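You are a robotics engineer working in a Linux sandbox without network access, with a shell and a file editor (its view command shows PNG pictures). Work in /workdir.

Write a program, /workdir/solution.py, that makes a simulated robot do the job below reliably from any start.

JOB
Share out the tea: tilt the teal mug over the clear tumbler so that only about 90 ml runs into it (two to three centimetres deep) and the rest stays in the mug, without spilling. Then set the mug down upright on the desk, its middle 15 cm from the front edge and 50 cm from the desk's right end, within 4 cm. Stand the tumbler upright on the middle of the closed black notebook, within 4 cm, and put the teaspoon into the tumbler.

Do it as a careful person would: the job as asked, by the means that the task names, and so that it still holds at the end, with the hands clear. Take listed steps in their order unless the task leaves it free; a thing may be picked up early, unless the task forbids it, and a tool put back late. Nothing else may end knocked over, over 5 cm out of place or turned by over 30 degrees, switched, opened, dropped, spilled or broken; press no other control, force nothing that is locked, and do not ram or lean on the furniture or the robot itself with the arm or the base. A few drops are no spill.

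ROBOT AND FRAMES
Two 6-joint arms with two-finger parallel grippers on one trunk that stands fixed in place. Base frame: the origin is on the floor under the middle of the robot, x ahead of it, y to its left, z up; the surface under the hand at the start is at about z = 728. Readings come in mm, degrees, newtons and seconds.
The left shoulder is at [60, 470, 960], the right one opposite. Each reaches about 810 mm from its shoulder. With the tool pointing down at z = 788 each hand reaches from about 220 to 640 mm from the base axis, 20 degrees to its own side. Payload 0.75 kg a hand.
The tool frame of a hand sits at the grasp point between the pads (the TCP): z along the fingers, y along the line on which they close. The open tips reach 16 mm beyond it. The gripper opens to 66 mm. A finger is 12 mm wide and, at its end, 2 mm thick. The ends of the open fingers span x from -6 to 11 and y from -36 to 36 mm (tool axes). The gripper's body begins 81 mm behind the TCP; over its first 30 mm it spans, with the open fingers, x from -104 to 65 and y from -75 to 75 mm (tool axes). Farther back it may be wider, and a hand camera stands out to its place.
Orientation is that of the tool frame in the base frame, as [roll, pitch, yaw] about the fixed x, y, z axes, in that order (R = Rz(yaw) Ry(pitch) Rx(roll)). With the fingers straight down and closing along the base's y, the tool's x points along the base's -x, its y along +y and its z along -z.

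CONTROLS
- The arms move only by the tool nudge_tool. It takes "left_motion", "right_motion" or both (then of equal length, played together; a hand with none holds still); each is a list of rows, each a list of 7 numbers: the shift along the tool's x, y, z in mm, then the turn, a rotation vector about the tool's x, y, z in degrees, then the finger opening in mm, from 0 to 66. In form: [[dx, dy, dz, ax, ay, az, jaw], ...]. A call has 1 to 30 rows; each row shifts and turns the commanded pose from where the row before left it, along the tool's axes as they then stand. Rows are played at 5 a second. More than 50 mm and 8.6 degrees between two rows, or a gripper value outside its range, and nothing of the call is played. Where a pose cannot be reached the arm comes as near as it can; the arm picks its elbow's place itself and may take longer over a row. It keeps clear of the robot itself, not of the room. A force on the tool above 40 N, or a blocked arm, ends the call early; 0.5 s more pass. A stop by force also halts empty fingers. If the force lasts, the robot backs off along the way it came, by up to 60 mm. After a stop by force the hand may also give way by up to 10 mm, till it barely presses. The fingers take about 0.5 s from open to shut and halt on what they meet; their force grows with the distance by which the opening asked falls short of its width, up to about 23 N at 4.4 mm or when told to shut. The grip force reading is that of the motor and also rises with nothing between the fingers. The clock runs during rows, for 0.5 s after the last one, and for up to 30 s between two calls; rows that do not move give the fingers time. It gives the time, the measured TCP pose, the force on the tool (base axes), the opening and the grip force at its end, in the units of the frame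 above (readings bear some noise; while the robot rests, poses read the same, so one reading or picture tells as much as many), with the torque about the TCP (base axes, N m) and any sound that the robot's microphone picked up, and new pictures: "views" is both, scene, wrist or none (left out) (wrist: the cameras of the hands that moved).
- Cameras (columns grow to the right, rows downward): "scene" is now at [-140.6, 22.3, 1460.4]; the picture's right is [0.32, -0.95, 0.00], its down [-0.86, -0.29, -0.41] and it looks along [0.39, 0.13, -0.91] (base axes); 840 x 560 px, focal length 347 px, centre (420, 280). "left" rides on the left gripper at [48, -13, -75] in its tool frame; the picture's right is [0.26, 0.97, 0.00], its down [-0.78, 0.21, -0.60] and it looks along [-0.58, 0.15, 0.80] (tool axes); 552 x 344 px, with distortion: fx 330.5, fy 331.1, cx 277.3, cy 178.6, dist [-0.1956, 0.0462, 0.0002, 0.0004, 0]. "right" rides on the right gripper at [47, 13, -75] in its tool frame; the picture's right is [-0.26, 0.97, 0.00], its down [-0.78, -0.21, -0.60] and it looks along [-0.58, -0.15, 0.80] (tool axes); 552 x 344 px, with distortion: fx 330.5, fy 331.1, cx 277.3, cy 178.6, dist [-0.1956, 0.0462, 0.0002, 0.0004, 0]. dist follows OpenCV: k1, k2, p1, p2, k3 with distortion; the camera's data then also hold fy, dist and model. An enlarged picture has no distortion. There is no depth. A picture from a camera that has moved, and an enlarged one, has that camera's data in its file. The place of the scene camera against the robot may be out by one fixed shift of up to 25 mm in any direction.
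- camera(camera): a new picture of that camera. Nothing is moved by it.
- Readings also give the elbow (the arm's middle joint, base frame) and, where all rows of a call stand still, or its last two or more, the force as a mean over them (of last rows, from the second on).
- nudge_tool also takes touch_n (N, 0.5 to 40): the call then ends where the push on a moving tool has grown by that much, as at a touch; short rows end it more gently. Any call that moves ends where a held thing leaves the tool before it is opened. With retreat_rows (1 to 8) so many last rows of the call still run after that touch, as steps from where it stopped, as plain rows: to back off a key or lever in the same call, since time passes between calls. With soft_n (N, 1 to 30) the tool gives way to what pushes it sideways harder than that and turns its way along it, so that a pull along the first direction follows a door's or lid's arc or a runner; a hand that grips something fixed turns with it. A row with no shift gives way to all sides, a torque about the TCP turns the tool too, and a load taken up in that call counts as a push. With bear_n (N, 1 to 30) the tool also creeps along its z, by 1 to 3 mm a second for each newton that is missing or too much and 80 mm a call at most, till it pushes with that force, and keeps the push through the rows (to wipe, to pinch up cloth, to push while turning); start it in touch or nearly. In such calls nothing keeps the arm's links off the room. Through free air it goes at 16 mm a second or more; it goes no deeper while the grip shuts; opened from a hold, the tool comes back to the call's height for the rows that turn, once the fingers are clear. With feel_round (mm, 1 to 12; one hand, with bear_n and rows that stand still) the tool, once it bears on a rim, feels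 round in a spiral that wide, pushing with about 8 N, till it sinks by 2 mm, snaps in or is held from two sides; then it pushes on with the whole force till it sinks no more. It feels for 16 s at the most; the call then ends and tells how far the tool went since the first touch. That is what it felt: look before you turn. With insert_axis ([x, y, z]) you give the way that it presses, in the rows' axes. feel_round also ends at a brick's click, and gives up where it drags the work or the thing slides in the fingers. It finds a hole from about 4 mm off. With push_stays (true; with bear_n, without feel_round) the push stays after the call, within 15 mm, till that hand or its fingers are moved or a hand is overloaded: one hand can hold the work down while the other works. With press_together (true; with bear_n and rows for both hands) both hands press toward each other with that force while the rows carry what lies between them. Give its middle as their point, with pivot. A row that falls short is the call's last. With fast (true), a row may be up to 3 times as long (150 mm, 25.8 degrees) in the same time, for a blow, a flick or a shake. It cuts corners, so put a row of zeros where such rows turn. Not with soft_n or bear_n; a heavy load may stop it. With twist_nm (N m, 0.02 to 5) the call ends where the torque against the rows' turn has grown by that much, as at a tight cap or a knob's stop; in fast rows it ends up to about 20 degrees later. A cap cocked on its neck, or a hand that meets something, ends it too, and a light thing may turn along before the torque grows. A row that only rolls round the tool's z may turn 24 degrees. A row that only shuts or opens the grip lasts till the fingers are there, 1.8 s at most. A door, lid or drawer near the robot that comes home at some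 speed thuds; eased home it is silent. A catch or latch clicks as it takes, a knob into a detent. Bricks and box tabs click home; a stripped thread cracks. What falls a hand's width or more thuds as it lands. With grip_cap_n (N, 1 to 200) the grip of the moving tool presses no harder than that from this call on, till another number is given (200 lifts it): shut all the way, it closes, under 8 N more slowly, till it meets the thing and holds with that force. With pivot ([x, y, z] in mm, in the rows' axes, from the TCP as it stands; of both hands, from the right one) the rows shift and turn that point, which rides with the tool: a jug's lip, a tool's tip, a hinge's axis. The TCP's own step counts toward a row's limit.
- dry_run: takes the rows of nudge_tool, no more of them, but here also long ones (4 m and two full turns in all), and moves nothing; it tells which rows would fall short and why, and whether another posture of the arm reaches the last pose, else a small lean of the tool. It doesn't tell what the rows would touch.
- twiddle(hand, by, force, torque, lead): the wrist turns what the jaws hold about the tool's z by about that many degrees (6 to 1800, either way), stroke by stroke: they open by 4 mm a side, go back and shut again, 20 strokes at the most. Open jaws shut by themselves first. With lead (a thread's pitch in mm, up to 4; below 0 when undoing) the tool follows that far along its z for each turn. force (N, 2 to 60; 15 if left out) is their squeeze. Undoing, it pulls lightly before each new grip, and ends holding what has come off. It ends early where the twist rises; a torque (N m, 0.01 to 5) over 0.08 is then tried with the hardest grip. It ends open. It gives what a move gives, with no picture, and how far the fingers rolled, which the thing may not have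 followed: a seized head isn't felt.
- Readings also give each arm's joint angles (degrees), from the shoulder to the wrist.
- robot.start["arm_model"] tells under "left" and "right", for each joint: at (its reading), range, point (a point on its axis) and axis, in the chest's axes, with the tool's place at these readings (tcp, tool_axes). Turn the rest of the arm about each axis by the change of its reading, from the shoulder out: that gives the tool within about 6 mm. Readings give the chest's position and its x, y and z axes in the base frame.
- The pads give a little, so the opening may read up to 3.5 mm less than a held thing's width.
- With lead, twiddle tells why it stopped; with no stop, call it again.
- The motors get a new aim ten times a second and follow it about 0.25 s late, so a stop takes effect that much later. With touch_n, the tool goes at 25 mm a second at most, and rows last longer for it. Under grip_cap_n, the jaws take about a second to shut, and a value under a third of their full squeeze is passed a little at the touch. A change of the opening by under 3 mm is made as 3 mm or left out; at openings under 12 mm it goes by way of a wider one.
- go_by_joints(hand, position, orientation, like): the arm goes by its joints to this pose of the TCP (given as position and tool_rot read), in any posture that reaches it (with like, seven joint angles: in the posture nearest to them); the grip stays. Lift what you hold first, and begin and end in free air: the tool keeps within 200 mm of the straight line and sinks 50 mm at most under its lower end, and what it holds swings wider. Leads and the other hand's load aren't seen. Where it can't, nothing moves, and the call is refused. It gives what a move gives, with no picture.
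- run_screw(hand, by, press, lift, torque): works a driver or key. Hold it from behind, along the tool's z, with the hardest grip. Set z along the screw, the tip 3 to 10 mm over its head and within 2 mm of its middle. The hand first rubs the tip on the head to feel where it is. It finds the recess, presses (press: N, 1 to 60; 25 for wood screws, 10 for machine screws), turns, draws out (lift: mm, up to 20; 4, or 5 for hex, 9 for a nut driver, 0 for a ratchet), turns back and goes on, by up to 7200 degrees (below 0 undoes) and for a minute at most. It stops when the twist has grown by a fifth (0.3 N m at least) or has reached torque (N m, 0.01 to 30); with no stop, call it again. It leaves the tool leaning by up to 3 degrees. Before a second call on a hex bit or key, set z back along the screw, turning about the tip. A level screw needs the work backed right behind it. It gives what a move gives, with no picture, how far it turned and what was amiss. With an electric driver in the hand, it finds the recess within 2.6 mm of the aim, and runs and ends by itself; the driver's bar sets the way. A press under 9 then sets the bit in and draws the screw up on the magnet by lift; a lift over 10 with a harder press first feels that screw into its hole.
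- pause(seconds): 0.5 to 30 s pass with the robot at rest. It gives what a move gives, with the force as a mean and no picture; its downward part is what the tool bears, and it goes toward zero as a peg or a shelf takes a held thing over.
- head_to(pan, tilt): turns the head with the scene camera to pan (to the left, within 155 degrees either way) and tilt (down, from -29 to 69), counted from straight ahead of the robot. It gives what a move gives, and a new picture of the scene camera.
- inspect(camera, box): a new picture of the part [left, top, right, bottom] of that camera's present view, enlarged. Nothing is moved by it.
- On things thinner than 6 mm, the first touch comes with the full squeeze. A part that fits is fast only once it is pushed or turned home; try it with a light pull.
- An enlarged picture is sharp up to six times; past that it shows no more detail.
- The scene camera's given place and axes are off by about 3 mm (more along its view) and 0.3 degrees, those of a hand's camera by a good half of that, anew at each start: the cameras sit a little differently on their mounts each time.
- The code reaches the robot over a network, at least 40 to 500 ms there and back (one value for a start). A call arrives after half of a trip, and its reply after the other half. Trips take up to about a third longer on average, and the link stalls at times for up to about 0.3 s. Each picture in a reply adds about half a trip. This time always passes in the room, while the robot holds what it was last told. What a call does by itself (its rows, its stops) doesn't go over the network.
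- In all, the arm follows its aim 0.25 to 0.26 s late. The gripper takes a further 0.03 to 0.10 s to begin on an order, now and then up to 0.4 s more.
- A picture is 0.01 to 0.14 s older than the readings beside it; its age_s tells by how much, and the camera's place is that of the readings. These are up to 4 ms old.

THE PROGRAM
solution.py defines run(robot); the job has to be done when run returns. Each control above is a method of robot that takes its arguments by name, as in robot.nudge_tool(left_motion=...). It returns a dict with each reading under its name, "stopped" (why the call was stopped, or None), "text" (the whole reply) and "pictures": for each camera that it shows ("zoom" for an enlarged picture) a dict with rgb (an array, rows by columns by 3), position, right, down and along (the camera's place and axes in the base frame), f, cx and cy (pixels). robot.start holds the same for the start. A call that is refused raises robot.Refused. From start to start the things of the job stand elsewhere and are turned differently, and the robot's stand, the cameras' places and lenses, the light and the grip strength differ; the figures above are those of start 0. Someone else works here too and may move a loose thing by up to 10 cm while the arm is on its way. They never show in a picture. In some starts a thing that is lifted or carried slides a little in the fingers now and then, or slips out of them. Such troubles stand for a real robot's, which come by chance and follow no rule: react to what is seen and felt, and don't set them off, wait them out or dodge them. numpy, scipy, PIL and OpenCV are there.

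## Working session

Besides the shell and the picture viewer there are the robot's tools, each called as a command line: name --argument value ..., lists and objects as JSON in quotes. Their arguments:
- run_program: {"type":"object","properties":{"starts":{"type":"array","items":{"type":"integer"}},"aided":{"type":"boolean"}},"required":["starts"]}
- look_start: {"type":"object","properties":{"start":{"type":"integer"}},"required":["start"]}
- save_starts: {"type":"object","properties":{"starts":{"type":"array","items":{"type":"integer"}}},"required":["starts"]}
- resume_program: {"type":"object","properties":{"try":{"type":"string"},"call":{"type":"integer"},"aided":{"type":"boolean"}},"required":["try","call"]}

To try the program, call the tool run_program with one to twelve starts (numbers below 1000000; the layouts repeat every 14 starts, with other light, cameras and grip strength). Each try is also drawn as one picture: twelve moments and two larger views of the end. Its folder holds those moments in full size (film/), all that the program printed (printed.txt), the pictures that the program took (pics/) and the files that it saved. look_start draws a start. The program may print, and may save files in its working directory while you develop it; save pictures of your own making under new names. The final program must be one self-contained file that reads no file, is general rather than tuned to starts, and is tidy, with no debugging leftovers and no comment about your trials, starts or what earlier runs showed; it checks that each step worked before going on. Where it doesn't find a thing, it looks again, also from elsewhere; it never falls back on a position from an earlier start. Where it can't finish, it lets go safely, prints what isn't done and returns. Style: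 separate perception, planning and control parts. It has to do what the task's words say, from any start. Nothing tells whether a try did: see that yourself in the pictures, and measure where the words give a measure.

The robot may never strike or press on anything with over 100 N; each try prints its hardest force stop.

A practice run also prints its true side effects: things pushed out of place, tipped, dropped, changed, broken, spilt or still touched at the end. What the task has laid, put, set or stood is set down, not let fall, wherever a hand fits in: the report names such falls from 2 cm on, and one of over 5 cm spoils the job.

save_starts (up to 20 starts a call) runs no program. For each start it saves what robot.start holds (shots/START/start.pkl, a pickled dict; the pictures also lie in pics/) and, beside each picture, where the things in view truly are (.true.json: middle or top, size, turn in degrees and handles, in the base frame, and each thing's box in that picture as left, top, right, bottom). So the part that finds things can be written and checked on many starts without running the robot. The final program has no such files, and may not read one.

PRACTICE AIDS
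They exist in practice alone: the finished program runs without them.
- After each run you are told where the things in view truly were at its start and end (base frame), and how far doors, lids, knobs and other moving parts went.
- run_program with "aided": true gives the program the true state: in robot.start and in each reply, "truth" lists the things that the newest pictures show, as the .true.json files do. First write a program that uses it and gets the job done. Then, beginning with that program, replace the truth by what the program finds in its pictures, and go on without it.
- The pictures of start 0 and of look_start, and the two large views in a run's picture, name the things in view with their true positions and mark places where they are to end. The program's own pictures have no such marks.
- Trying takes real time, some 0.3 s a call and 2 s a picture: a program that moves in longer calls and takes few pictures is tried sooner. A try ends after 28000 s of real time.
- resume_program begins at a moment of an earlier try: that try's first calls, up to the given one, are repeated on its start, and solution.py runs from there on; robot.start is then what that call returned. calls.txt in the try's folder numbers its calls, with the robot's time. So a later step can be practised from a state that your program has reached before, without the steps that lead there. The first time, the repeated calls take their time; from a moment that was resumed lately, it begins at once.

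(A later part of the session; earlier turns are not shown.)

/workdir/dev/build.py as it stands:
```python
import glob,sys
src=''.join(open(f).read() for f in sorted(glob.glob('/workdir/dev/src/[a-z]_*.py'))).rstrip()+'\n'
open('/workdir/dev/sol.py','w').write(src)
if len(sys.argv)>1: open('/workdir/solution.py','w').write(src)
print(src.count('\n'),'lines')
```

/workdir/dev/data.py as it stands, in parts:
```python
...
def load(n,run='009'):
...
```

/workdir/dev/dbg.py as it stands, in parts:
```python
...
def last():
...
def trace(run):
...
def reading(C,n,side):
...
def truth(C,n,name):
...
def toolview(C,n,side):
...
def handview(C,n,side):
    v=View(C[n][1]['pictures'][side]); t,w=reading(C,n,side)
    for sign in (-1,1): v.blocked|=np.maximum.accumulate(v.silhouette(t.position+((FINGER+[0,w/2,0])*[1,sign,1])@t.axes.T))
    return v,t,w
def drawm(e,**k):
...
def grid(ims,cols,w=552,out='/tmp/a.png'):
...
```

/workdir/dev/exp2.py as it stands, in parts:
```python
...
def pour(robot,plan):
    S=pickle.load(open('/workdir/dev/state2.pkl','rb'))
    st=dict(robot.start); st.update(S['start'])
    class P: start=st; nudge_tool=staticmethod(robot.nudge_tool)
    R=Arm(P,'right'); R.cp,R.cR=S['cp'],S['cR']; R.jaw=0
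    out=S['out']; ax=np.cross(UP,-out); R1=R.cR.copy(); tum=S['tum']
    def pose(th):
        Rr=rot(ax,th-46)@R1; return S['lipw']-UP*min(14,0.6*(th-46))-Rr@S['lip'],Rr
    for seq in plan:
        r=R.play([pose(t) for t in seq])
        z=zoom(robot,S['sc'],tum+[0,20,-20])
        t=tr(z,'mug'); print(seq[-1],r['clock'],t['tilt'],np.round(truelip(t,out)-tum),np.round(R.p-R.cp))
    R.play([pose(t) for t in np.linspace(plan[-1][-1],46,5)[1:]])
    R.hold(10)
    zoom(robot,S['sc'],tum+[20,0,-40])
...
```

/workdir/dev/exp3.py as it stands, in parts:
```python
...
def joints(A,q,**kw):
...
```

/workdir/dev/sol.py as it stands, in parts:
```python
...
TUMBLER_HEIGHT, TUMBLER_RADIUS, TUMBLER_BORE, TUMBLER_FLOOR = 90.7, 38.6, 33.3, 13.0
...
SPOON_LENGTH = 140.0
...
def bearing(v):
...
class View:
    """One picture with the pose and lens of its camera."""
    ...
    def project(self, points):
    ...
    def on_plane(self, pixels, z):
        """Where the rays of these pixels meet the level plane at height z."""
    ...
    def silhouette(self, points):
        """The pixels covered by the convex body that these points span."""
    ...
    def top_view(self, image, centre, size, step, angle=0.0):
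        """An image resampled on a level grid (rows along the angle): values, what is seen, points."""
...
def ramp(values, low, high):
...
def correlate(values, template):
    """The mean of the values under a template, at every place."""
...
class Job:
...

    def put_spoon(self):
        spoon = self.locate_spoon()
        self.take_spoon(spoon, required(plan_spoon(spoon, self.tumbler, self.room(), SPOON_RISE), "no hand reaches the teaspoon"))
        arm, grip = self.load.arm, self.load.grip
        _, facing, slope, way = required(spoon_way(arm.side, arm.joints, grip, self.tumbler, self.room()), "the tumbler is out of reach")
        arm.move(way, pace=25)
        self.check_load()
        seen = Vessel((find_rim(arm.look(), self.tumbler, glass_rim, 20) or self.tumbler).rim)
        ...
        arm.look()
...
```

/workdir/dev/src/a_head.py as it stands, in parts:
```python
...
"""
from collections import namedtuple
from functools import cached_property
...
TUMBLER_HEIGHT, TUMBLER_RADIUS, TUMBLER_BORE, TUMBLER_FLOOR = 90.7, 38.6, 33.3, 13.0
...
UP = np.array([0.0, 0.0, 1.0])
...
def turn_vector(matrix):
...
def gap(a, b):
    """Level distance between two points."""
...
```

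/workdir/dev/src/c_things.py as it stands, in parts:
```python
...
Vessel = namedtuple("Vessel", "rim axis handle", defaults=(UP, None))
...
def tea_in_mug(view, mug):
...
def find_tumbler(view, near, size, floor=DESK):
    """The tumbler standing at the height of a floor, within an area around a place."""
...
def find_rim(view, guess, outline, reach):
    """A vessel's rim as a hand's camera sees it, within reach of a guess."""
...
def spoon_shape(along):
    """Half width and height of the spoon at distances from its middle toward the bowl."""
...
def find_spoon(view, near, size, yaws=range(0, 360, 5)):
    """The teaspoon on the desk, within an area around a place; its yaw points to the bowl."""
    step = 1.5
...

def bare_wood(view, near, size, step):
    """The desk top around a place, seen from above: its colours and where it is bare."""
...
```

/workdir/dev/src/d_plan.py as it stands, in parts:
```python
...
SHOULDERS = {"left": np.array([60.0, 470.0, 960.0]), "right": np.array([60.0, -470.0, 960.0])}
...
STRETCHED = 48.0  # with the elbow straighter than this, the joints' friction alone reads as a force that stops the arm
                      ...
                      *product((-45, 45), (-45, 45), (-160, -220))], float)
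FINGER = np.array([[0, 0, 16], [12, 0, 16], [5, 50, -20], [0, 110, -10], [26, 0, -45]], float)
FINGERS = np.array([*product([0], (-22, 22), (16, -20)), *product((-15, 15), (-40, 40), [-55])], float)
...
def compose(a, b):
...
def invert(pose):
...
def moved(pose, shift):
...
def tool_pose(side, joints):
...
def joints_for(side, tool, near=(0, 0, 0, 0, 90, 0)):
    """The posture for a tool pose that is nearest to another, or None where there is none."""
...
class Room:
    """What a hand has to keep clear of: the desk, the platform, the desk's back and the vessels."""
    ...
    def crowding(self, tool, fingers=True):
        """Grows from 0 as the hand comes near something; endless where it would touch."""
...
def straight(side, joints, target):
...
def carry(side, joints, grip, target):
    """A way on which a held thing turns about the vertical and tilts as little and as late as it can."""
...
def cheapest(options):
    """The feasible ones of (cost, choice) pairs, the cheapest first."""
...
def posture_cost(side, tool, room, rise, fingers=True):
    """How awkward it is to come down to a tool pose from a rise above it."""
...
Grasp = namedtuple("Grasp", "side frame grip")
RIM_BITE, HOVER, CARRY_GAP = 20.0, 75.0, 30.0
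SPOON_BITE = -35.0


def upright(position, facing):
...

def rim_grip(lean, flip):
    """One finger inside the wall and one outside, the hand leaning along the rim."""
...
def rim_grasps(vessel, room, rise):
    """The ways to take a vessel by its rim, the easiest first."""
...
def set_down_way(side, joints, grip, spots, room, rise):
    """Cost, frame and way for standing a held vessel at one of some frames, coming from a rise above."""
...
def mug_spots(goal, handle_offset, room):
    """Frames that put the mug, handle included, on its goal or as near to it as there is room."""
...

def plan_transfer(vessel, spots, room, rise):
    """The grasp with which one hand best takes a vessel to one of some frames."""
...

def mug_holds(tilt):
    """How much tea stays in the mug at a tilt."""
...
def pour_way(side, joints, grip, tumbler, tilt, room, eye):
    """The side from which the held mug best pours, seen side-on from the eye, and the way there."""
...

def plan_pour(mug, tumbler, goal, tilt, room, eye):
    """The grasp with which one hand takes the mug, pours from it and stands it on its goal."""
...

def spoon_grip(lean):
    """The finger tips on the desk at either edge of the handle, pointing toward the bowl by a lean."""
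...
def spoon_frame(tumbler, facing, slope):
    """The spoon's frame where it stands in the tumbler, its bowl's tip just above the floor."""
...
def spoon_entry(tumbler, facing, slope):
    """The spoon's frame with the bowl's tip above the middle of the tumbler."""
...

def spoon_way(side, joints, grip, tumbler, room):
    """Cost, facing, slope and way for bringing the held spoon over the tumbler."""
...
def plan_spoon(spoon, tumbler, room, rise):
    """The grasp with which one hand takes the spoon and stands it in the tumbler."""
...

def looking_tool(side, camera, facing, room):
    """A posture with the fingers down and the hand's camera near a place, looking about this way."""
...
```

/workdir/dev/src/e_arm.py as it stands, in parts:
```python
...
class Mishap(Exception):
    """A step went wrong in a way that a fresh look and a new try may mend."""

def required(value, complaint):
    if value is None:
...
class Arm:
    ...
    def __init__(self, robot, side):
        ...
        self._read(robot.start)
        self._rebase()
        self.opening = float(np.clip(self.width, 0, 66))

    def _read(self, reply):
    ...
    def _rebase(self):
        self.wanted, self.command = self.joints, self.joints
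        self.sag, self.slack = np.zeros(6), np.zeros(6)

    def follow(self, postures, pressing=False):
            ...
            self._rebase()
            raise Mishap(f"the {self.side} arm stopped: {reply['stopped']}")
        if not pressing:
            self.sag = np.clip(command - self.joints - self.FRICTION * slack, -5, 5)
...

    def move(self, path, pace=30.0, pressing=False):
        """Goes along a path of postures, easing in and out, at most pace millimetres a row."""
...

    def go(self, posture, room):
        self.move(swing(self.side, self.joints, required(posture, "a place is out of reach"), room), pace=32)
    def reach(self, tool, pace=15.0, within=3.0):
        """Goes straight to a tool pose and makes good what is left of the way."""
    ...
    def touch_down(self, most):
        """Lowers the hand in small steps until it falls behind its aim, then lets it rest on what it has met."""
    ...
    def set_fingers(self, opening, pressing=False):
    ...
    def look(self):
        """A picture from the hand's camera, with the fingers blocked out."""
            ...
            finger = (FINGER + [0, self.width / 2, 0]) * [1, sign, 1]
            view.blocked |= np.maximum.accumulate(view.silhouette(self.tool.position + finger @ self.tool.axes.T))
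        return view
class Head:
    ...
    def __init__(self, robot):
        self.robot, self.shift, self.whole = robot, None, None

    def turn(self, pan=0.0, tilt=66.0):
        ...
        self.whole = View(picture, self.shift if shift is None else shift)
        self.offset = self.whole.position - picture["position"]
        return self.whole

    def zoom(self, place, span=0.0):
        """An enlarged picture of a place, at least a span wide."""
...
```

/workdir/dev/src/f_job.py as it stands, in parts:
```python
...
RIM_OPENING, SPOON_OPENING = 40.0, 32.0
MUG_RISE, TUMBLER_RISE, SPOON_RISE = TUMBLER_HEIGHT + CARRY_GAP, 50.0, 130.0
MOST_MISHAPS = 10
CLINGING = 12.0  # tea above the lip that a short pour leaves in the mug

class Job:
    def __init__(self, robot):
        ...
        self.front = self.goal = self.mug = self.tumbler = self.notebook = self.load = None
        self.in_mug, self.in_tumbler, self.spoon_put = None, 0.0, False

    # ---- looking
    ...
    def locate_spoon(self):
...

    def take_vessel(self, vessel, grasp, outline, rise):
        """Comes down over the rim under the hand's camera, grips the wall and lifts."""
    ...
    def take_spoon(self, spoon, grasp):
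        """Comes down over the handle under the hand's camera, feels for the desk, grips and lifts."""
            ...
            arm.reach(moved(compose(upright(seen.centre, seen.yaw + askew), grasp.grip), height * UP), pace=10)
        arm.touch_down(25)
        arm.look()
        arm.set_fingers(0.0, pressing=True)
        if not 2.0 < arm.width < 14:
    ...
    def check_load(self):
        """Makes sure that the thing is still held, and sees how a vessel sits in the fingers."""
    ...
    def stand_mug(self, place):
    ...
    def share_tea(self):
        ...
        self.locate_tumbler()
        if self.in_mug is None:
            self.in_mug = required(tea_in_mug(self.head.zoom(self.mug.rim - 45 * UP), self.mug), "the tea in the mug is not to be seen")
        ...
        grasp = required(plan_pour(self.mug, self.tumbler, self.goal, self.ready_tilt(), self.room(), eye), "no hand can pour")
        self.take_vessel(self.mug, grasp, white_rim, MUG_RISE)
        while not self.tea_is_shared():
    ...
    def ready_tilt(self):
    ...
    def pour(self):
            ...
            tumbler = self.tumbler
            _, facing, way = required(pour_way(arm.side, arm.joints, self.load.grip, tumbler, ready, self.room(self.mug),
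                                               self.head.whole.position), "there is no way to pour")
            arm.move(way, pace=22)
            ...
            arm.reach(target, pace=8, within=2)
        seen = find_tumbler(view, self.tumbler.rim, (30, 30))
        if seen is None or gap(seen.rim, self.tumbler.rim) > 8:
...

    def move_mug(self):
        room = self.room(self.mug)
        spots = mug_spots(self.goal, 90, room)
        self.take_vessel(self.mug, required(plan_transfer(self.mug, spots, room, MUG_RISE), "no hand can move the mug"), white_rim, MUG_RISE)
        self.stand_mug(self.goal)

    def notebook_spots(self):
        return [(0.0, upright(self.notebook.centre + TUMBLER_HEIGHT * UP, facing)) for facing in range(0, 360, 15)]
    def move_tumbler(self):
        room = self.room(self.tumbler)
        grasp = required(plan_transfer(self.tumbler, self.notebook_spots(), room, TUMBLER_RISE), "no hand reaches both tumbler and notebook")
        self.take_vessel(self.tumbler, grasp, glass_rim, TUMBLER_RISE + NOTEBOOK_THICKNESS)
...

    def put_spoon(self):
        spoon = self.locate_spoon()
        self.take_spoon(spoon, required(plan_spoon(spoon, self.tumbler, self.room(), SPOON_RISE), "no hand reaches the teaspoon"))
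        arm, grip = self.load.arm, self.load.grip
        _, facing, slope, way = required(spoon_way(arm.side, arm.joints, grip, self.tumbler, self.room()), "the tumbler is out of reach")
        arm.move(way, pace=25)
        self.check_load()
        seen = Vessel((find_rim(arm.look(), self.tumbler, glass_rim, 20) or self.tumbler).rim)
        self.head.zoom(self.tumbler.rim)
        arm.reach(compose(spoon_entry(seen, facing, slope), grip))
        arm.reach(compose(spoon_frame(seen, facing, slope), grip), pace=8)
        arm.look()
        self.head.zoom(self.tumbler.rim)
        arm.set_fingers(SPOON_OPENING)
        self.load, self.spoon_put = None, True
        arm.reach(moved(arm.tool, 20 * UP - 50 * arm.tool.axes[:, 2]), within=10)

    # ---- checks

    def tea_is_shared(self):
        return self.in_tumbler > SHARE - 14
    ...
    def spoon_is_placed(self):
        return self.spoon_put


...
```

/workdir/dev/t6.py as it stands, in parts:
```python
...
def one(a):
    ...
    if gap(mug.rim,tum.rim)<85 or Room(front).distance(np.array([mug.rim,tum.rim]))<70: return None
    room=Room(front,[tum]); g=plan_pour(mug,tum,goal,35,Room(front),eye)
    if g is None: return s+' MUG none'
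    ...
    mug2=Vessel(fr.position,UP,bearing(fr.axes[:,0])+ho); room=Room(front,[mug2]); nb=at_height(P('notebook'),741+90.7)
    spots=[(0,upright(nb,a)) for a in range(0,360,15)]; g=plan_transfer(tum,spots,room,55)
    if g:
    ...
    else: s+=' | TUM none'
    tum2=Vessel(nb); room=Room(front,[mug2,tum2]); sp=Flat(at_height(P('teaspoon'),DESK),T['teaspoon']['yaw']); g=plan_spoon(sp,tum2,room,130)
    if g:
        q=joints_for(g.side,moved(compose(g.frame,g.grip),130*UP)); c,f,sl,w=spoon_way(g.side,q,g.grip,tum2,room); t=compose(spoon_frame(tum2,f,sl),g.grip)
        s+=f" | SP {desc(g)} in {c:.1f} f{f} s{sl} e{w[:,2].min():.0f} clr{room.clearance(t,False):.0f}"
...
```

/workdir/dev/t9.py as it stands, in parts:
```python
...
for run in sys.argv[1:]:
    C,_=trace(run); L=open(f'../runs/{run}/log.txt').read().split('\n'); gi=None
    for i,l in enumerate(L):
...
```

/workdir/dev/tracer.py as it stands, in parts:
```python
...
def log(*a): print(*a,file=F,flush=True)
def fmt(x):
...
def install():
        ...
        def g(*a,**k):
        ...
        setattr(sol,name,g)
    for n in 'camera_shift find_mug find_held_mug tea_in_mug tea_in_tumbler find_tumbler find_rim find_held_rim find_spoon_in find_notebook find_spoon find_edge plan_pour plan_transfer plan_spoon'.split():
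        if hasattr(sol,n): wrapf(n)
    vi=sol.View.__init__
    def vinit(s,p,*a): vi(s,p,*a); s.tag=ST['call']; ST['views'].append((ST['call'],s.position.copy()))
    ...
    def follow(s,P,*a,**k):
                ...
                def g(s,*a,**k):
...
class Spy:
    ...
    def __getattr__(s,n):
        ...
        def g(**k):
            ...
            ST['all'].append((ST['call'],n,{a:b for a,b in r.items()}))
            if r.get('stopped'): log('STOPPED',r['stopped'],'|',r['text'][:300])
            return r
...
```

View /tmp/a.png

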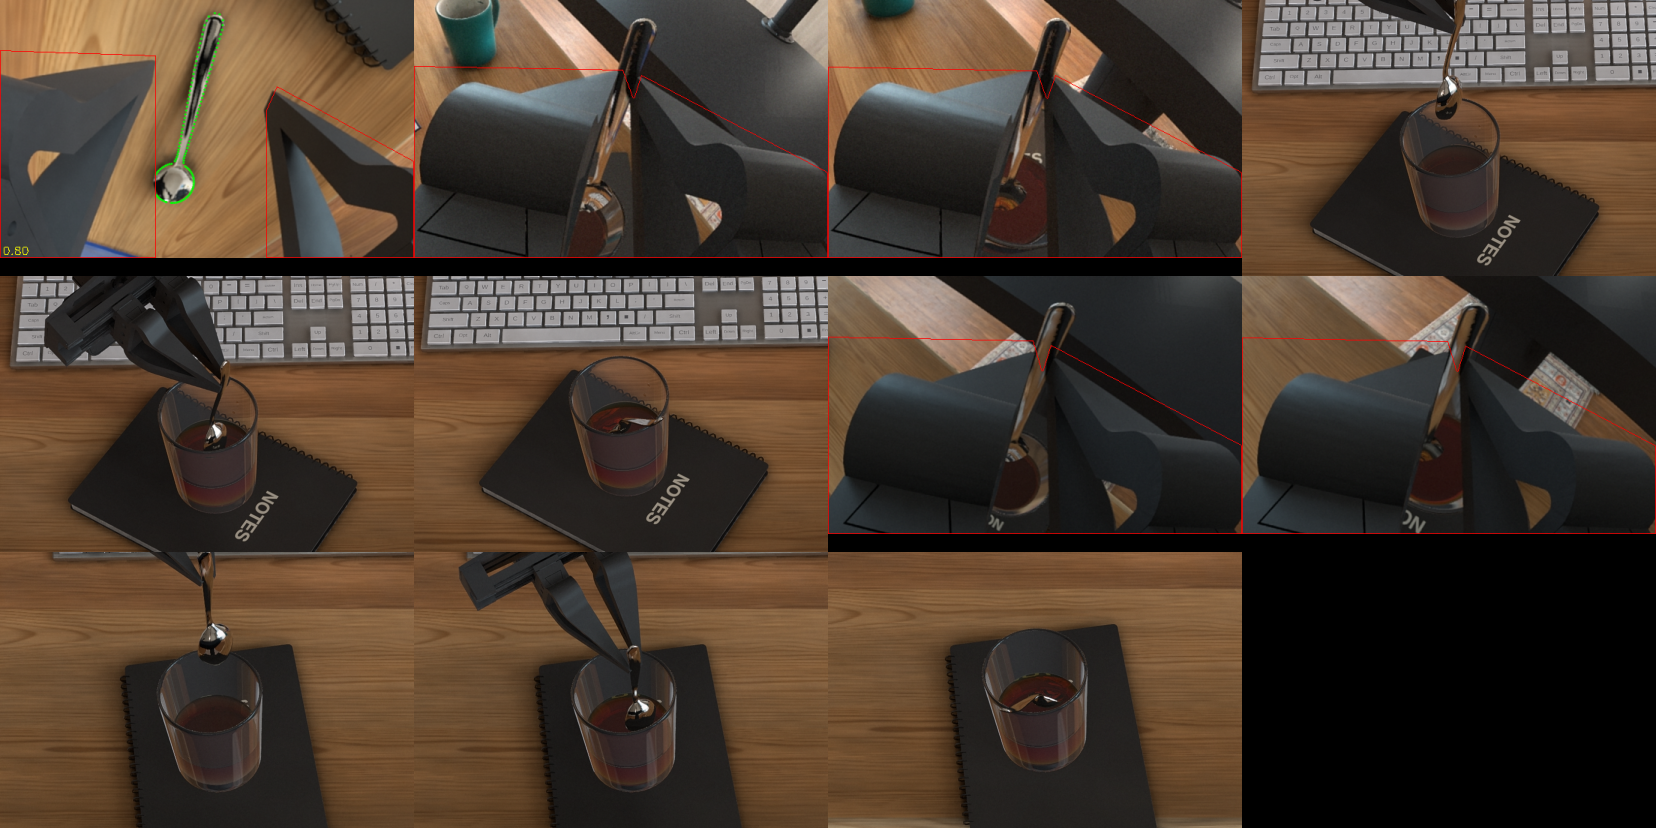

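```bash
cd /workdir/dev; cat > t8.py <<'E'
from dbg import *
C,_=trace('013_start0')
for n,px in ((90,[(38,343),(100,230),(416,343),(392,240)]),(97,[(157,343),(348,343)])):
    v,w=toolview(C,n,'left')
    for u in px:
        a=v.on_plane(u,0); b=v.on_plane(u,-20); s=-1 if u[0]<277 else 1
        t=(s*w/2-a[1])/(b[1]-a[1]); print(n,w,u,a+t*(b-a))
E
python t8.py
```

```text
90 66.0 (38, 343) [  0.3 -33.  -57.5]
90 66.0 (100, 230) [ -1.4 -33.  -33.8]
90 66.0 (416, 343) [ -7.4  33.  -44.8]
90 66.0 (392, 240) [ -4.4  33.  -17.8]
97 33.0 (157, 343) [  4.5 -16.5 -55.6]
97 33.0 (348, 343) [ -6.4  16.5 -46.2]
```

```bash
cd /workdir/dev; python - <<'E'
p='src/d_plan.py'; s=open(p).read()
s=s.replace("[5, 50, -20], [0, 110, -10], [26, 0, -45]], float)","[5, 50, -20], [0, 110, -10], [-8, 0, -65], [-8, 70, -65]], float)")
open(p,'w').write(s)
p='src/e_arm.py'; s=open(p).read()
s=s.replace("np.maximum.accumulate(view.silhouette(self.tool.position + finger @ self.tool.axes.T))","view.silhouette(self.tool.position + finger @ self.tool.axes.T)")
open(p,'w').write(s)
s=open('dbg.py').read()
s=s.replace("np.maximum.accumulate(v.silhouette(t.position+((FINGER+[0,w/2,0])*[1,sign,1])@t.axes.T))","v.silhouette(t.position+((FINGER+[0,w/2,0])*[1,sign,1])@t.axes.T)")
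s+='''
def headview(C,V,n):
    p=list(C[n][1]['pictures'].values())[0]; return View(p,V[n]-np.array(p['position']))
'''
open('dbg.py','w').write(s)
p='src/c_things.py'; s=open(p).read()
s=s.replace('''def bare_wood(''','''def changes(view, before, centre, size, centre_before=None):
    """Where a picture differs from an earlier one, on a level grid of millimetres; and the grid's points."""
    now, seen, points = view.top_view(view.rgb, centre, size, 1.0)
    then, seen_then, _ = before.top_view(before.rgb, centre if centre_before is None else centre_before, size, 1.0)
    ratio = np.log((now + 15) / (then + 15))
    ratio -= np.median(ratio[seen & seen_then], 0)
    return ramp(np.abs(ratio).max(-1), 0.25, 0.5) * (seen & seen_then), points


def find_held_spoon(view, before, frame):
    """The level shift of the held teaspoon's bowl from where a frame puts it, by a picture taken without it."""
    along = np.linspace(0, SPOON_LENGTH / 2, 50)
    half_width, height = spoon_shape(along)
    bowl = frame.position + frame.axes @ [47, 0, 8]
    template = np.zeros((141, 141), np.uint8)
    for x, radius, z in zip(along, half_width, height):
        section = frame.position + np.array([[x, -radius, z], [x, radius, z], [x, 0, z - 0.5 * radius]]) @ frame.axes.T
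        cells = view.on_plane(view.project(section), bowl[2]) - bowl + 70
        cv2.fillConvexPoly(template, cells[:, 1::-1].round().astype(np.int32), 1)
    template = cv2.morphologyEx(template, cv2.MORPH_CLOSE, np.ones((3, 3)))
    beside = cv2.distanceTransform(1 - template, cv2.DIST_L2, 3)
    changed, points = changes(view, before, bowl, (220, 220))
    score = (correlate(changed, template) - correlate(changed, (beside > 3) & (beside < 9)))[70:-70, 70:-70]
    return points[70:-70, 70:-70][np.unravel_index(score.argmax(), score.shape)] - bowl if score.max() > 0.3 else None


def spoon_shows_in(view, tumbler, before, tumbler_before):
    """Whether something has come into the tumbler's mouth since an earlier picture."""
    changed, points = changes(view, before, tumbler.rim, (120, 120), tumbler_before.rim)
    inside = np.linalg.norm(points - tumbler.rim, axis=-1) < TUMBLER_BORE - 2
    return cv2.erode(changed, np.ones((2, 2)))[inside].sum() > 25


def bare_wood(''')
open(p,'w').write(s)
E
python build.py; cat > t8.py <<'E'
from dbg import *
ims=[]
C,_=trace('015_start2')
v,t,w=handview(C,103,'left'); r=find_spoon(v,np.array([360.2,298.7,728]),(30,30),105+np.arange(-12,13,3)); ims.append(drawm(last())); print(r,MATCH[-1][0])
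v,t,w=handview(C,28,'right') if C[28][0]=='camera' else handview(C,[n for n in C if C[n][0]=='camera'][4],'right'); find_rim(v,Vessel(np.array([310,-230,824.])),white_rim,0); ims.append(drawm(last()))
_c=sol.correlate; S=[]
def cc(a,b): r=_c(a,b); S.append((a,b,r)); return r
sol.correlate=cc
for run,lean in (('015_start0',10),('015_start1',20)):
    C,V=trace(run); zs=[n for n,(name,r) in C.items() if name=='inspect']
    L=open(f'../runs/{run}/log.txt').read(); import re
    nb=int(re.findall(r'\[(\d+)\] find_tumbler',L[:L.index('put_spoon')])[-1]); b=headview(C,V,nb)
    tum=find_tumbler(b,np.array(truth(C,nb,'tumbler')['centre']),(70,70),741)
    t,_=reading(C,121,'left'); f=compose(t,invert(spoon_grip(lean))); v=headview(C,V,121)
    r=find_held_spoon(v,b,f); print(run,r,(S[-2][2]-S[-1][2])[70:-70,70:-70].max(),'kin',f.position+f.axes@[0,0,7],'true',truth(C,121,'teaspoon')['centre'])
    im=np.dstack([S[-2][0]*255]*3).astype(np.uint8); tm=np.zeros(im.shape[:2],np.uint8); o=(40+r[:2]).astype(int); tm[o[0]:o[0]+141,o[1]:o[1]+141]=S[-2][1]
    c,_=cv2.findContours(tm,cv2.RETR_LIST,cv2.CHAIN_APPROX_NONE); cv2.drawContours(im,c,-1,(0,0,255),1); ims.append(im[::-1,::-1])
    for n in (zs[-2],int(re.findall(r'\[(\d+)\] find_notebook',L[:L.index('put_spoon')])[-1])):
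        a=headview(C,V,n); t2=find_tumbler(a,tum.rim,(70,70),741)
        ch,pts=changes(a,b,t2.rim,(120,120),tum.rim); ins=np.linalg.norm(pts-t2.rim,axis=-1)<31.3; print(n,cv2.erode(ch,np.ones((2,2)))[ins].sum(),spoon_shows_in(a,t2,b,tum))
        ims.append(np.dstack([ch*255,ch*255,np.maximum(ch*255,ins*80)]).astype(np.uint8)[::-1,::-1])
grid(ims,4,380)
E
python t8.py
```

```text
1469 lines
Flat(centre=array([361.2, 304.5, 728. ]), yaw=np.float64(105.57783481741343)) 0.795603334903717
015_start0 [8. 0. 0.] 0.6256851 kin [364.1  64.5 916.7] true [369.0, 66.0, 926.0]
132 137.22006 True
98 0.0 False
015_start1 [11. -7.  0.] 0.61910236 kin [327.9  55.2 918.8] true [332.0, 51.0, 933.0]
132 213.00804 TrueTraceback (most recent call last):
  File "/workdir/dev/t8.py", line 20, in <module>
    ch,pts=changes(a,b,t2.rim,(120,120),tum.rim); ins=np.linalg.norm(pts-t2.rim,axis=-1)<31.3; print(n,cv2.erode(ch,np.ones((2,2)))[ins].sum(),spoon_shows_in(a,t2,b,tum))
                       ^^^^^^
AttributeError: 'NoneType' object has no attribute 'rim'
```

```bash
cd /workdir/dev; sed -i 's/^    for n in (zs\[-2\],.*$/    for n in (zs[-2],):/' t8.py; cat >> t8.py <<'E'
for run,lean,n in (('015_start0',10,114),('015_start1',20,115),('013_start0',10,97)):
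    C,V=trace(run); v,t,w=handview(C,n,'left'); f=compose(t,invert(spoon_grip(lean))); print(run,'frame',f.position,bearing(f.axes[:,0]),truth(C,n,'teaspoon'))
    v.position[2]+=DESK-f.position[2]
    r=find_spoon(v,f.position,(30,30),bearing(f.axes[:,0])+np.arange(-12,13,3)); e=last(); print(f.axes.T@(r.centre-f.position),e[2]); ims.append(drawm(e))
grid(ims,5,330)
E
python t8.py | cut -c1-250 | tail -6
```

```text
015_start0 frame [322.2 325.1 726.7] 176.94790450717286 {'name': 'teaspoon', 'centre': [320.0, 323.0, 735.0], 'size': [140.0, 29.0, 14.0], 'yaw': -180.0, 'tilt': 0, 'foot_top_z': [728.0, 742.0], 'handles': [[339.0, 323.0, 735.0]]}
[-0.7  0.5  1.3] Fit(params=array([322.8, 324.5, 724.8, 176.6]), quality=np.float64(0.7714285714285715))
015_start1 frame [386.6 298.5 724.8] -112.47101233708733 {'name': 'teaspoon', 'centre': [392.0, 299.0, 735.0], 'size': [140.0, 29.0, 14.0], 'yaw': -111.0, 'tilt': 0, 'foot_top_z': [728.0, 742.0], 'handles': [[399.0, 317.0, 735.0]]}
[ 3.  -1.1  3.1] Fit(params=array([ 384.5,  296.3,  721.8, -113. ]), quality=np.float64(0.8428571428571429))
013_start0 frame [321.5 325.1 726.7] 177.0173652324265 {'name': 'teaspoon', 'centre': [320.0, 323.0, 735.0], 'size': [140.0, 29.0, 14.0], 'yaw': -180.0, 'tilt': 0, 'foot_top_z': [728.0, 742.0], 'handles': [[339.0, 323.0, 735.0]]}
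[-1.4  0.4  1.3] Fit(params=array([322.9, 324.7, 724.1, 176.7]), quality=np.float64(0.7857142857142857))
```

View /tmp/a.png

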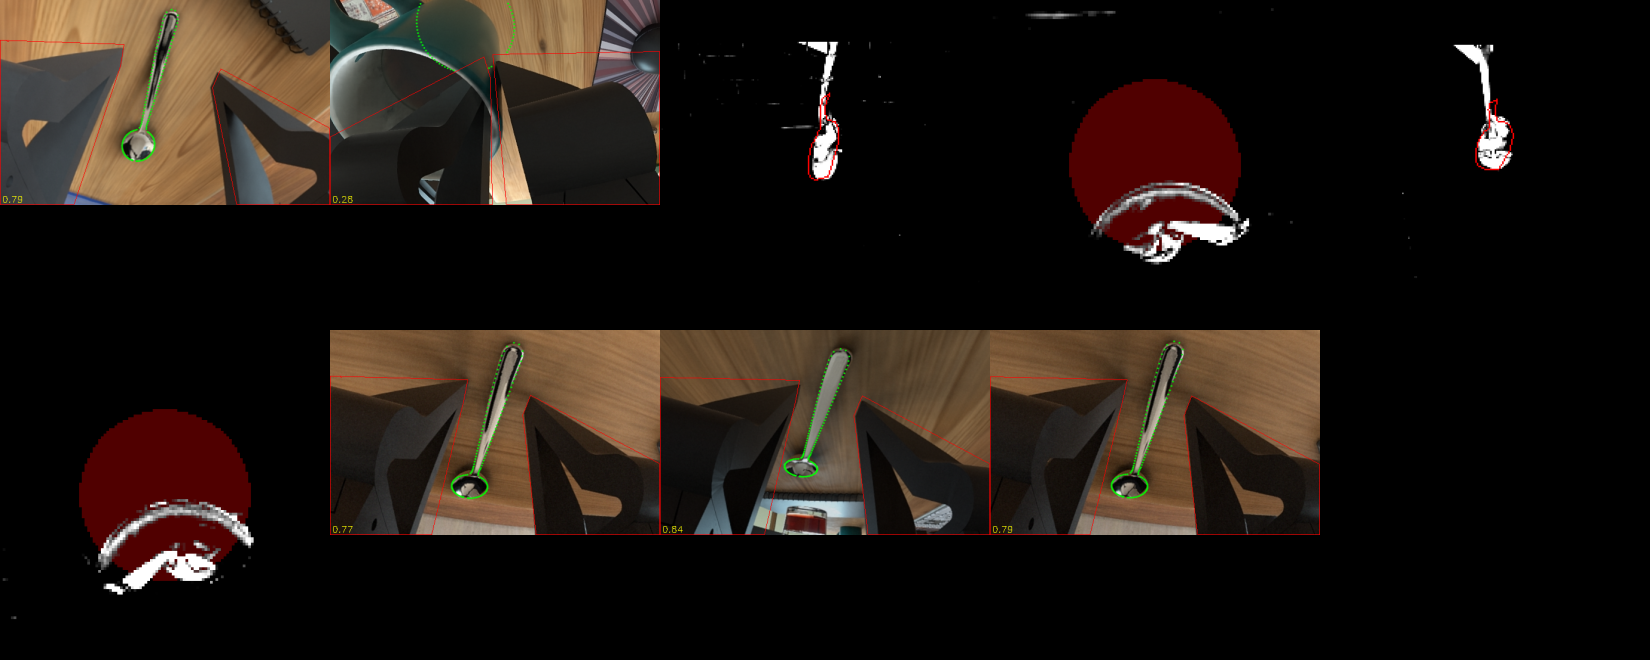

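```bash
cd /workdir/dev; python - <<'E'
def sub(p,old,new):
    s=open(p).read(); assert s.count(old)==1,(p,old[:60],s.count(old)); open(p,'w').write(s.replace(old,new))
def between(p,a,b,new):
    s=open(p).read(); i=s.index(a); j=s.index(b,i) if b else len(s); open(p,'w').write(s[:i]+new+s[j:])
open('ed.py','w').write('''def sub(p,old,new):
    p='/workdir/dev/src/'+p; s=open(p).read(); assert s.count(old)==1,(p,old[:60],s.count(old)); open(p,'w').write(s.replace(old,new))
def between(p,a,b,new):
    p='/workdir/dev/src/'+p; s=open(p).read(); i=s.index(a); j=s.index(b,i) if b else len(s); open(p,'w').write(s[:i]+new+s[j:])
''')
from ed import *
between('c_things.py','def spoon_shows_in','def bare_wood','''def spoon_shows_in(view, tumbler, before, tumbler_before):
    """Whether something has come to stand in the tumbler's tea since an earlier picture."""
    surface, surface_before = (vessel.rim - 0.55 * TUMBLER_HEIGHT * UP for vessel in (tumbler, tumbler_before))
    changed, points = changes(view, before, surface, (120, 120), surface_before)
    inside = np.linalg.norm(points - surface, axis=-1) < TUMBLER_BORE - 3
    return cv2.erode(changed, np.ones((2, 2)))[inside].sum() > 30


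''')
between('d_plan.py','def plan_transfer','def mug_holds','''def transfer_grasps(vessel, spots, room, rise):
    """The grasps with which one hand takes a vessel to one of some frames, the best first."""
    places, plans = {}, []
    for cost, grasp in rim_grasps(vessel, room, rise):
        kind = (grasp.side, grasp.grip.axes.round(2).tobytes())
        if kind not in places:
            places[kind] = min((extra + posture_cost(grasp.side, compose(frame, grasp.grip), room, rise) for extra, frame in spots), default=np.inf)
        plans.append((cost + places[kind], grasp))
    return [grasp for _, grasp in cheapest(plans)[:10] if set_down_way(grasp.side, lifted(grasp, rise), grasp.grip, spots, room, rise)]


''')
sub('d_plan.py','def rim_grip(','''def lifted(grasp, rise):
    """The posture with the thing grasped and raised."""
    return joints_for(grasp.side, moved(compose(grasp.frame, grasp.grip), rise * UP))


def rim_grip(''')
between('d_plan.py','def plan_pour','def spoon_grip','''def pour_grasps(mug, tumbler, goal, tilt, room, eye):
    """The grasps with which one hand takes the mug, pours from it and reaches its goal, the best first."""
    options = []
    for cost, grasp in [option for option in rim_grasps(mug, room, MUG_RISE) if gap(goal, SHOULDERS[option[1].side]) < 620][:36]:
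        way = pour_way(grasp.side, lifted(grasp, MUG_RISE), grasp.grip, tumbler, tilt, room, eye)
        if way:
            options.append((cost + way[0], grasp))
    return [grasp for _, grasp in cheapest(options)]


''')
between('d_plan.py','def spoon_way','def looking_tool','''def spoon_way(side, joints, grip, tumbler, room, eye):
    """Cost, facing, slope and way for bringing the held spoon over the tumbler, in sight of the eye."""
    sight = bearing(tumbler.rim - eye)
    options = []
    for facing, slope in product(np.arange(0, 360, 15), (60, 68, 76)):
        high, low = (compose(frame(tumbler, facing, slope), grip) for frame in (spoon_entry, spoon_frame))
        first = joints_for(side, high)
        path = None if first is None else straight(side, first, low)
        if path is not None:
            hiding = 3 * max(-np.cos(np.radians(facing - sight)), 0)
            options.append((max(map(strain, path)) + room.crowding(low, False) + hiding + (76 - slope) / 80, (facing, slope)))
    for cost, (facing, slope) in cheapest(options)[:12]:
        way = carry(side, joints, grip, spoon_entry(tumbler, facing, slope))
        if way is not None and straight(side, way[-1], compose(spoon_frame(tumbler, facing, slope), grip)) is not None:
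            return cost, facing, slope, way
    return None


def spoon_grasps(spoon, tumbler, room, eye):
    """The grasps with which one hand takes the spoon and stands it in the tumbler, the best first."""
    grasps, options = [], []
    for side, lean, askew in product(SHOULDERS, (20, 10, 0, -10, -20, -30), (0, -7, 7, -14, 14)):
        grasp = Grasp(side, upright(spoon.centre, spoon.yaw + askew), spoon_grip(lean))
        cost = posture_cost(side, compose(grasp.frame, grasp.grip), room, SPOON_RISE)
        grasps.append((cost + abs(10 - lean) / 100 + (askew / 14) ** 2, grasp))
    for cost, grasp in cheapest(grasps)[:12]:
        way = spoon_way(grasp.side, lifted(grasp, SPOON_RISE), grasp.grip, tumbler, room, eye)
        if way:
            options.append((cost + way[0], grasp))
    return [grasp for _, grasp in cheapest(options)]


''')
sub('d_plan.py','SPOON_BITE = -35.0\n','SPOON_BITE = -35.0\nMUG_RISE, TUMBLER_RISE, SPOON_RISE = TUMBLER_HEIGHT + CARRY_GAP, 50.0, 110.0\n')
sub('f_job.py','MUG_RISE, TUMBLER_RISE, SPOON_RISE = TUMBLER_HEIGHT + CARRY_GAP, 50.0, 130.0\n','')
sub('f_job.py','CLINGING = 12.0','CLINGING = 6.0')

sub('e_arm.py','''def required(''','''class Stall(Mishap):
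    """The stretched arm was stopped by the friction of its own joints."""


def required(''')
sub('e_arm.py','''        self._rebase()
        self.opening''','''        self._rebase()
        self.sag = np.zeros(6)
        self.opening''')
sub('e_arm.py','''        self.wanted, self.command = self.joints, self.joints
        self.sag, self.slack = np.zeros(6), np.zeros(6)
''','''        self.wanted, self.command, self.slack = self.joints, self.joints, np.zeros(6)
''')
sub('e_arm.py','''            raise Mishap(f"the {self.side} arm stopped: {reply['stopped']}")
''','''            stalled = "force" in reply["stopped"] and self.joints[2] < STRETCHED + 7
            raise (Stall if stalled else Mishap)(f"the {self.side} arm was {reply['stopped'].split(';')[0]}")
''')
between('e_arm.py','    def move(self','    def go(self','''    def _glide(self, path, pace):
        tools = [tool_pose(self.side, joints) for joints in path]
        steps = [max(np.linalg.norm(b.position - a.position) / pace, np.linalg.norm(turn_vector(b.axes @ a.axes.T)) / 5.5,
                     np.abs(change).max() / 8, 1e-6) for a, b, change in zip(tools, tools[1:], np.diff(path, axis=0))]
        progress = np.r_[0, np.cumsum(steps)]
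        calls = int(np.ceil(1.5 * progress[-1] / (self.MOST_ROWS - 2)))
        t = np.linspace(0, 1, int(1.5 * progress[-1] / calls) + 2)[1:]
        for call in range(calls):
            marks = (call + np.r_[t * t * (3 - 2 * t), 1]) * progress[-1] / calls
            self.follow(np.stack([np.interp(marks, progress, angles) for angles in path.T], 1))

    def move(self, path, pace=30.0):
        """Goes along a path of postures, easing in and out, at most pace millimetres a row."""
        for _ in range(5):
            try:
                return self._glide(path, pace)
            except Stall:
                passed = min(np.linalg.norm(path - self.joints, axis=1).argmin() + 1, len(path) - 1)
                path = np.vstack([self.joints, path[passed:]])
        raise Mishap(f"the {self.side} arm cannot get on")

''')

sub('f_job.py',"        self.in_mug, self.in_tumbler, self.spoon_put = None, 0.0, False\n","""        self.in_mug, self.in_tumbler = None, 0.0
        self.without_spoon = None
        self.tries = Counter()
""")
sub('a_head.py','import namedtuple','import Counter, namedtuple')
sub('f_job.py','''    def take_vessel(''','''    def choose(self, thing, grasps):
        """The best grasp; after every two tries at a thing, the next one."""
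        if not grasps:
            raise Mishap(f"no hand can move the {thing} as it needs to")
        self.tries[thing] += 1
        return grasps[(self.tries[thing] - 1) // 2 % len(grasps)]

    def take_vessel(''')
between('f_job.py','        if self.in_mug is None:','        self.take_vessel(self.mug, grasp','''        if not self.in_tumbler:
            self.in_mug = required(tea_in_mug(self.head.zoom(self.mug.rim - 45 * UP), self.mug), "the tea in the mug is not to be seen")
        grasp = self.choose("mug", pour_grasps(self.mug, self.tumbler, self.goal, self.ready_tilt(), self.room(self.mug), self.head.position))
''')
sub('f_job.py','''self.room(self.mug),
                                               self.head.whole.position), "there is no way to pour")''','''self.room(self.mug), self.head.position),
                                      "there is no way to pour")''')
sub('e_arm.py','''        self.offset = self.whole.position - picture["position"]
''','''        self.position = self.whole.position
        self.offset = self.position - picture["position"]
''')
sub('e_arm.py','''        self.robot, self.shift, self.whole = robot, None, None
''','''        self.robot = robot
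        self.shift = self.whole = self.position = self.offset = None
''')
between('f_job.py','    def move_mug','    def notebook_spots','''    def move_mug(self):
        room = self.room(self.mug)
        grasp = self.choose("mug", transfer_grasps(self.mug, mug_spots(self.goal, 90, room), room, MUG_RISE))
        self.take_vessel(self.mug, grasp, white_rim, MUG_RISE)
        self.stand_mug(self.goal)

''')
sub('f_job.py','''required(plan_transfer(self.tumbler, self.notebook_spots(), room, TUMBLER_RISE), "no hand reaches both tumbler and notebook")''','''self.choose("tumbler", transfer_grasps(self.tumbler, self.notebook_spots(), room, TUMBLER_RISE))''')
sub('f_job.py','''        arm.touch_down(25)
        arm.look()
''','''        arm.touch_down(25)
''')
between('f_job.py','    def put_spoon','    # ---- checks','''    def put_spoon(self):
        spoon, tumbler, room = self.locate_spoon(), self.tumbler, self.room()
        before = self.head.zoom(tumbler.rim)
        self.take_spoon(spoon, self.choose("teaspoon", spoon_grasps(spoon, tumbler, room, self.head.position)))
        arm = self.load.arm
        _, facing, slope, way = required(spoon_way(arm.side, arm.joints, self.load.grip, tumbler, room, self.head.position),
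                                         "the tumbler is out of reach")
        arm.move(way, pace=25)
        self.check_load()
        view = self.head.zoom(tumbler.rim)
        shift = required(find_held_spoon(view, before, compose(arm.tool, invert(self.load.grip))), "the teaspoon is not to be seen in the hand")
        self.check_tumbler(view)
        for frame in (spoon_entry, spoon_frame):
            arm.reach(moved(compose(frame(tumbler, facing, slope), self.load.grip), -shift), pace=8)
        arm.set_fingers(SPOON_OPENING)
        self.load, self.without_spoon = None, (before, tumbler)
        arm.reach(moved(arm.tool, 20 * UP - 50 * arm.tool.axes[:, 2]), within=10)

''')
between('f_job.py','        seen = find_tumbler(view, self.tumbler.rim, (30, 30))','        rest =','        self.check_tumbler(view)\n')
sub('f_job.py','''    def tea_is_shared(self):''','''    def check_tumbler(self, view):
        seen = find_tumbler(view, self.tumbler.rim, (30, 30), self.tumbler.rim[2] - TUMBLER_HEIGHT)
        if seen is None or gap(seen.rim, self.tumbler.rim) > 8:
            raise Mishap("the tumbler is not where it was")

    def tea_is_shared(self):''')
sub('f_job.py','        return self.spoon_put\n','''        return self.without_spoon and spoon_shows_in(self.head.zoom(self.tumbler.rim), self.tumbler, *self.without_spoon)
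''')
p='tracer.py'; s=open(p).read()
s=s.replace("find_spoon_in","find_held_spoon spoon_shows_in").replace(" plan_pour plan_transfer plan_spoon","")
s=s.replace("    vi=sol.View.__init__","""    ch=sol.Job.choose
    def choose(s,t,g):
        r=ch(s,t,g); log('  choose',t,len(g),fmt(r)); return r
    sol.Job.choose=choose
    vi=sol.View.__init__""").replace("r['text'][:300]","r['clock']")
open(p,'w').write(s)
s=open('t6.py').read()
s=s.replace("g=plan_pour(mug,tum,goal,35,Room(front),eye)","g=(pour_grasps(mug,tum,goal,35,room,eye) or [None])[0]").replace("g=plan_transfer(tum,spots,room,55)","g=(transfer_grasps(tum,spots,room,55) or [None])[0]").replace("g=plan_spoon(sp,tum2,room,130)","g=(spoon_grasps(sp,tum2,room,eye) or [None])[0]").replace("spoon_way(g.side,q,g.grip,tum2,room)","spoon_way(g.side,q,g.grip,tum2,room,eye)").replace("130*UP","110*UP").replace("Pool(4)","Pool(2)")
open('t6.py','w').write(s)
E
python build.py; OMP_NUM_THREADS=1 python t6.py 0 > /tmp/o0; sed -n '4p;5p;10p;13p' /tmp/o0;  OMP_NUM_THREADS=1 python t6.py 1 2 3 4 5 6 > /tmp/o1; wc -l /tmp/o1; grep -E 'none|e ?[1-4][0-9][ /]' /tmp/o1 /tmp/o0 -h
```

```text
1499 lines
 3  d142 MUG r f  86 l 15 e 92 pour 0.8 f110 e65/65 set 0.0 10 | TUM l f  60 l-25 e 63 0.0 e61 | SP l f -56 l 10 e116 in 0.0 f45 s76 e73 clr47 5s
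 4  d136 MUG r f 175 l-15 e110 pour 0.7 f90 e85/99 set 0.0 10 | TUM r f  75 l-35 e 85 1.0 e49 | SP l f -27 l-10 e137 in 0.1 f45 s68 e77 clr29 6s
 9  d164 MUG r f 111 l-15 e110 pour 0.5 f80 e73/73 set 0.1 10 | TUM r f-165 l-35 e 75 0.2 e64 | SP l f 135 l-20 e 46 in 0.5 f90 s60 e43 clr17 4s
12  d199 MUG r f  -9 l 15 e 97 pour 0.8 f120 e65/65 set 0.0 10 | TUM l f 105 l  0 e 72 0.0 e69 | SP l f 129 l 20 e128 in 0.0 f30 s76 e92 clr57 4s
77 /tmp/o1
 9 not d164 MUG r f 111 l-15 e110 pour 0.5 f80 e73/73 set 0.1 10 | TUM r f   0 l-15 e 85 0.5 e55 | SP l f 135 l-20 e 46 in 1.5 f105 s60 e43 clr17 4s
 3 tum d186 MUG r f  66 l 15 e 86 pour 3.9 f100 e32/32 set 0.0 10 | TUM l f  60 l-35 e 71 0.0 e70 | SP l f -56 l 10 e116 in 0.0 f45 s76 e73 clr47 3s
 9 not d164 MUG r f 111 l-15 e110 pour 0.5 f80 e73/73 set 0.1 10 | TUM r f   0 l-15 e 85 0.3 e58 | SP l f 135 l-20 e 46 in 0.6 f90 s60 e43 clr17 4s
 4 tea d136 MUG r f 175 l-15 e110 pour 0.7 f90 e85/99 set 0.0 10 | TUM r f  75 l-35 e 85 1.0 e49 | SP l f -27 l-20 e147 in 0.5 f45 s60 e79 clr17 3s
 7 tea d228 MUG r f  53 l  0 e117 pour 0.7 f100 e74/74 set 0.0 10 | TUM l f  60 l-15 e 71 0.0 e68 | SP none 3s
 9 not d164 MUG r f 111 l-15 e110 pour 0.5 f80 e73/73 set 0.1 10 | TUM r f-165 l-45 e 68 0.1 e65 | SP l f 135 l-20 e 46 in 0.7 f90 s60 e43 clr17 4s
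 4 tea d136 MUG r f 175 l-15 e110 pour 0.7 f90 e85/99 set 0.0 10 | TUM r f  75 l-35 e 85 1.0 e49 | SP l f -27 l-20 e138 in 0.5 f45 s60 e79 clr17 3s
 9 mug d108 MUG r f -29 l-15 e121 pour 0.5 f80 e73/73 set 0.0 10 | TUM r f-165 l-35 e 75 0.2 e64 | SP l f 135 l-20 e 46 in 0.5 f90 s60 e43 clr17 3s
 4 tea d136 MUG r f 175 l-15 e110 pour 0.7 f90 e85/99 set 0.0 10 | TUM r f  75 l-35 e 85 1.0 e49 | SP l f -27 l-20 e133 in 0.5 f45 s60 e79 clr17 4s
 4 mug d162 MUG r f 155 l-15 e 96 pour 0.7 f90 e82/99 set 0.0 10 | TUM r f  90 l-35 e 78 1.0 e49 | SP l f -27 l-10 e137 in 0.1 f45 s68 e77 clr29 4s
 4  d136 MUG r f 175 l-15 e110 pour 0.7 f90 e85/99 set 0.0 10 | TUM r f  75 l-35 e 85 1.0 e49 | SP l f -27 l-10 e137 in 0.1 f45 s68 e77 clr29 6s
 9  d164 MUG r f 111 l-15 e110 pour 0.5 f80 e73/73 set 0.1 10 | TUM r f-165 l-35 e 75 0.2 e64 | SP l f 135 l-20 e 46 in 0.5 f90 s60 e43 clr17 4s
```

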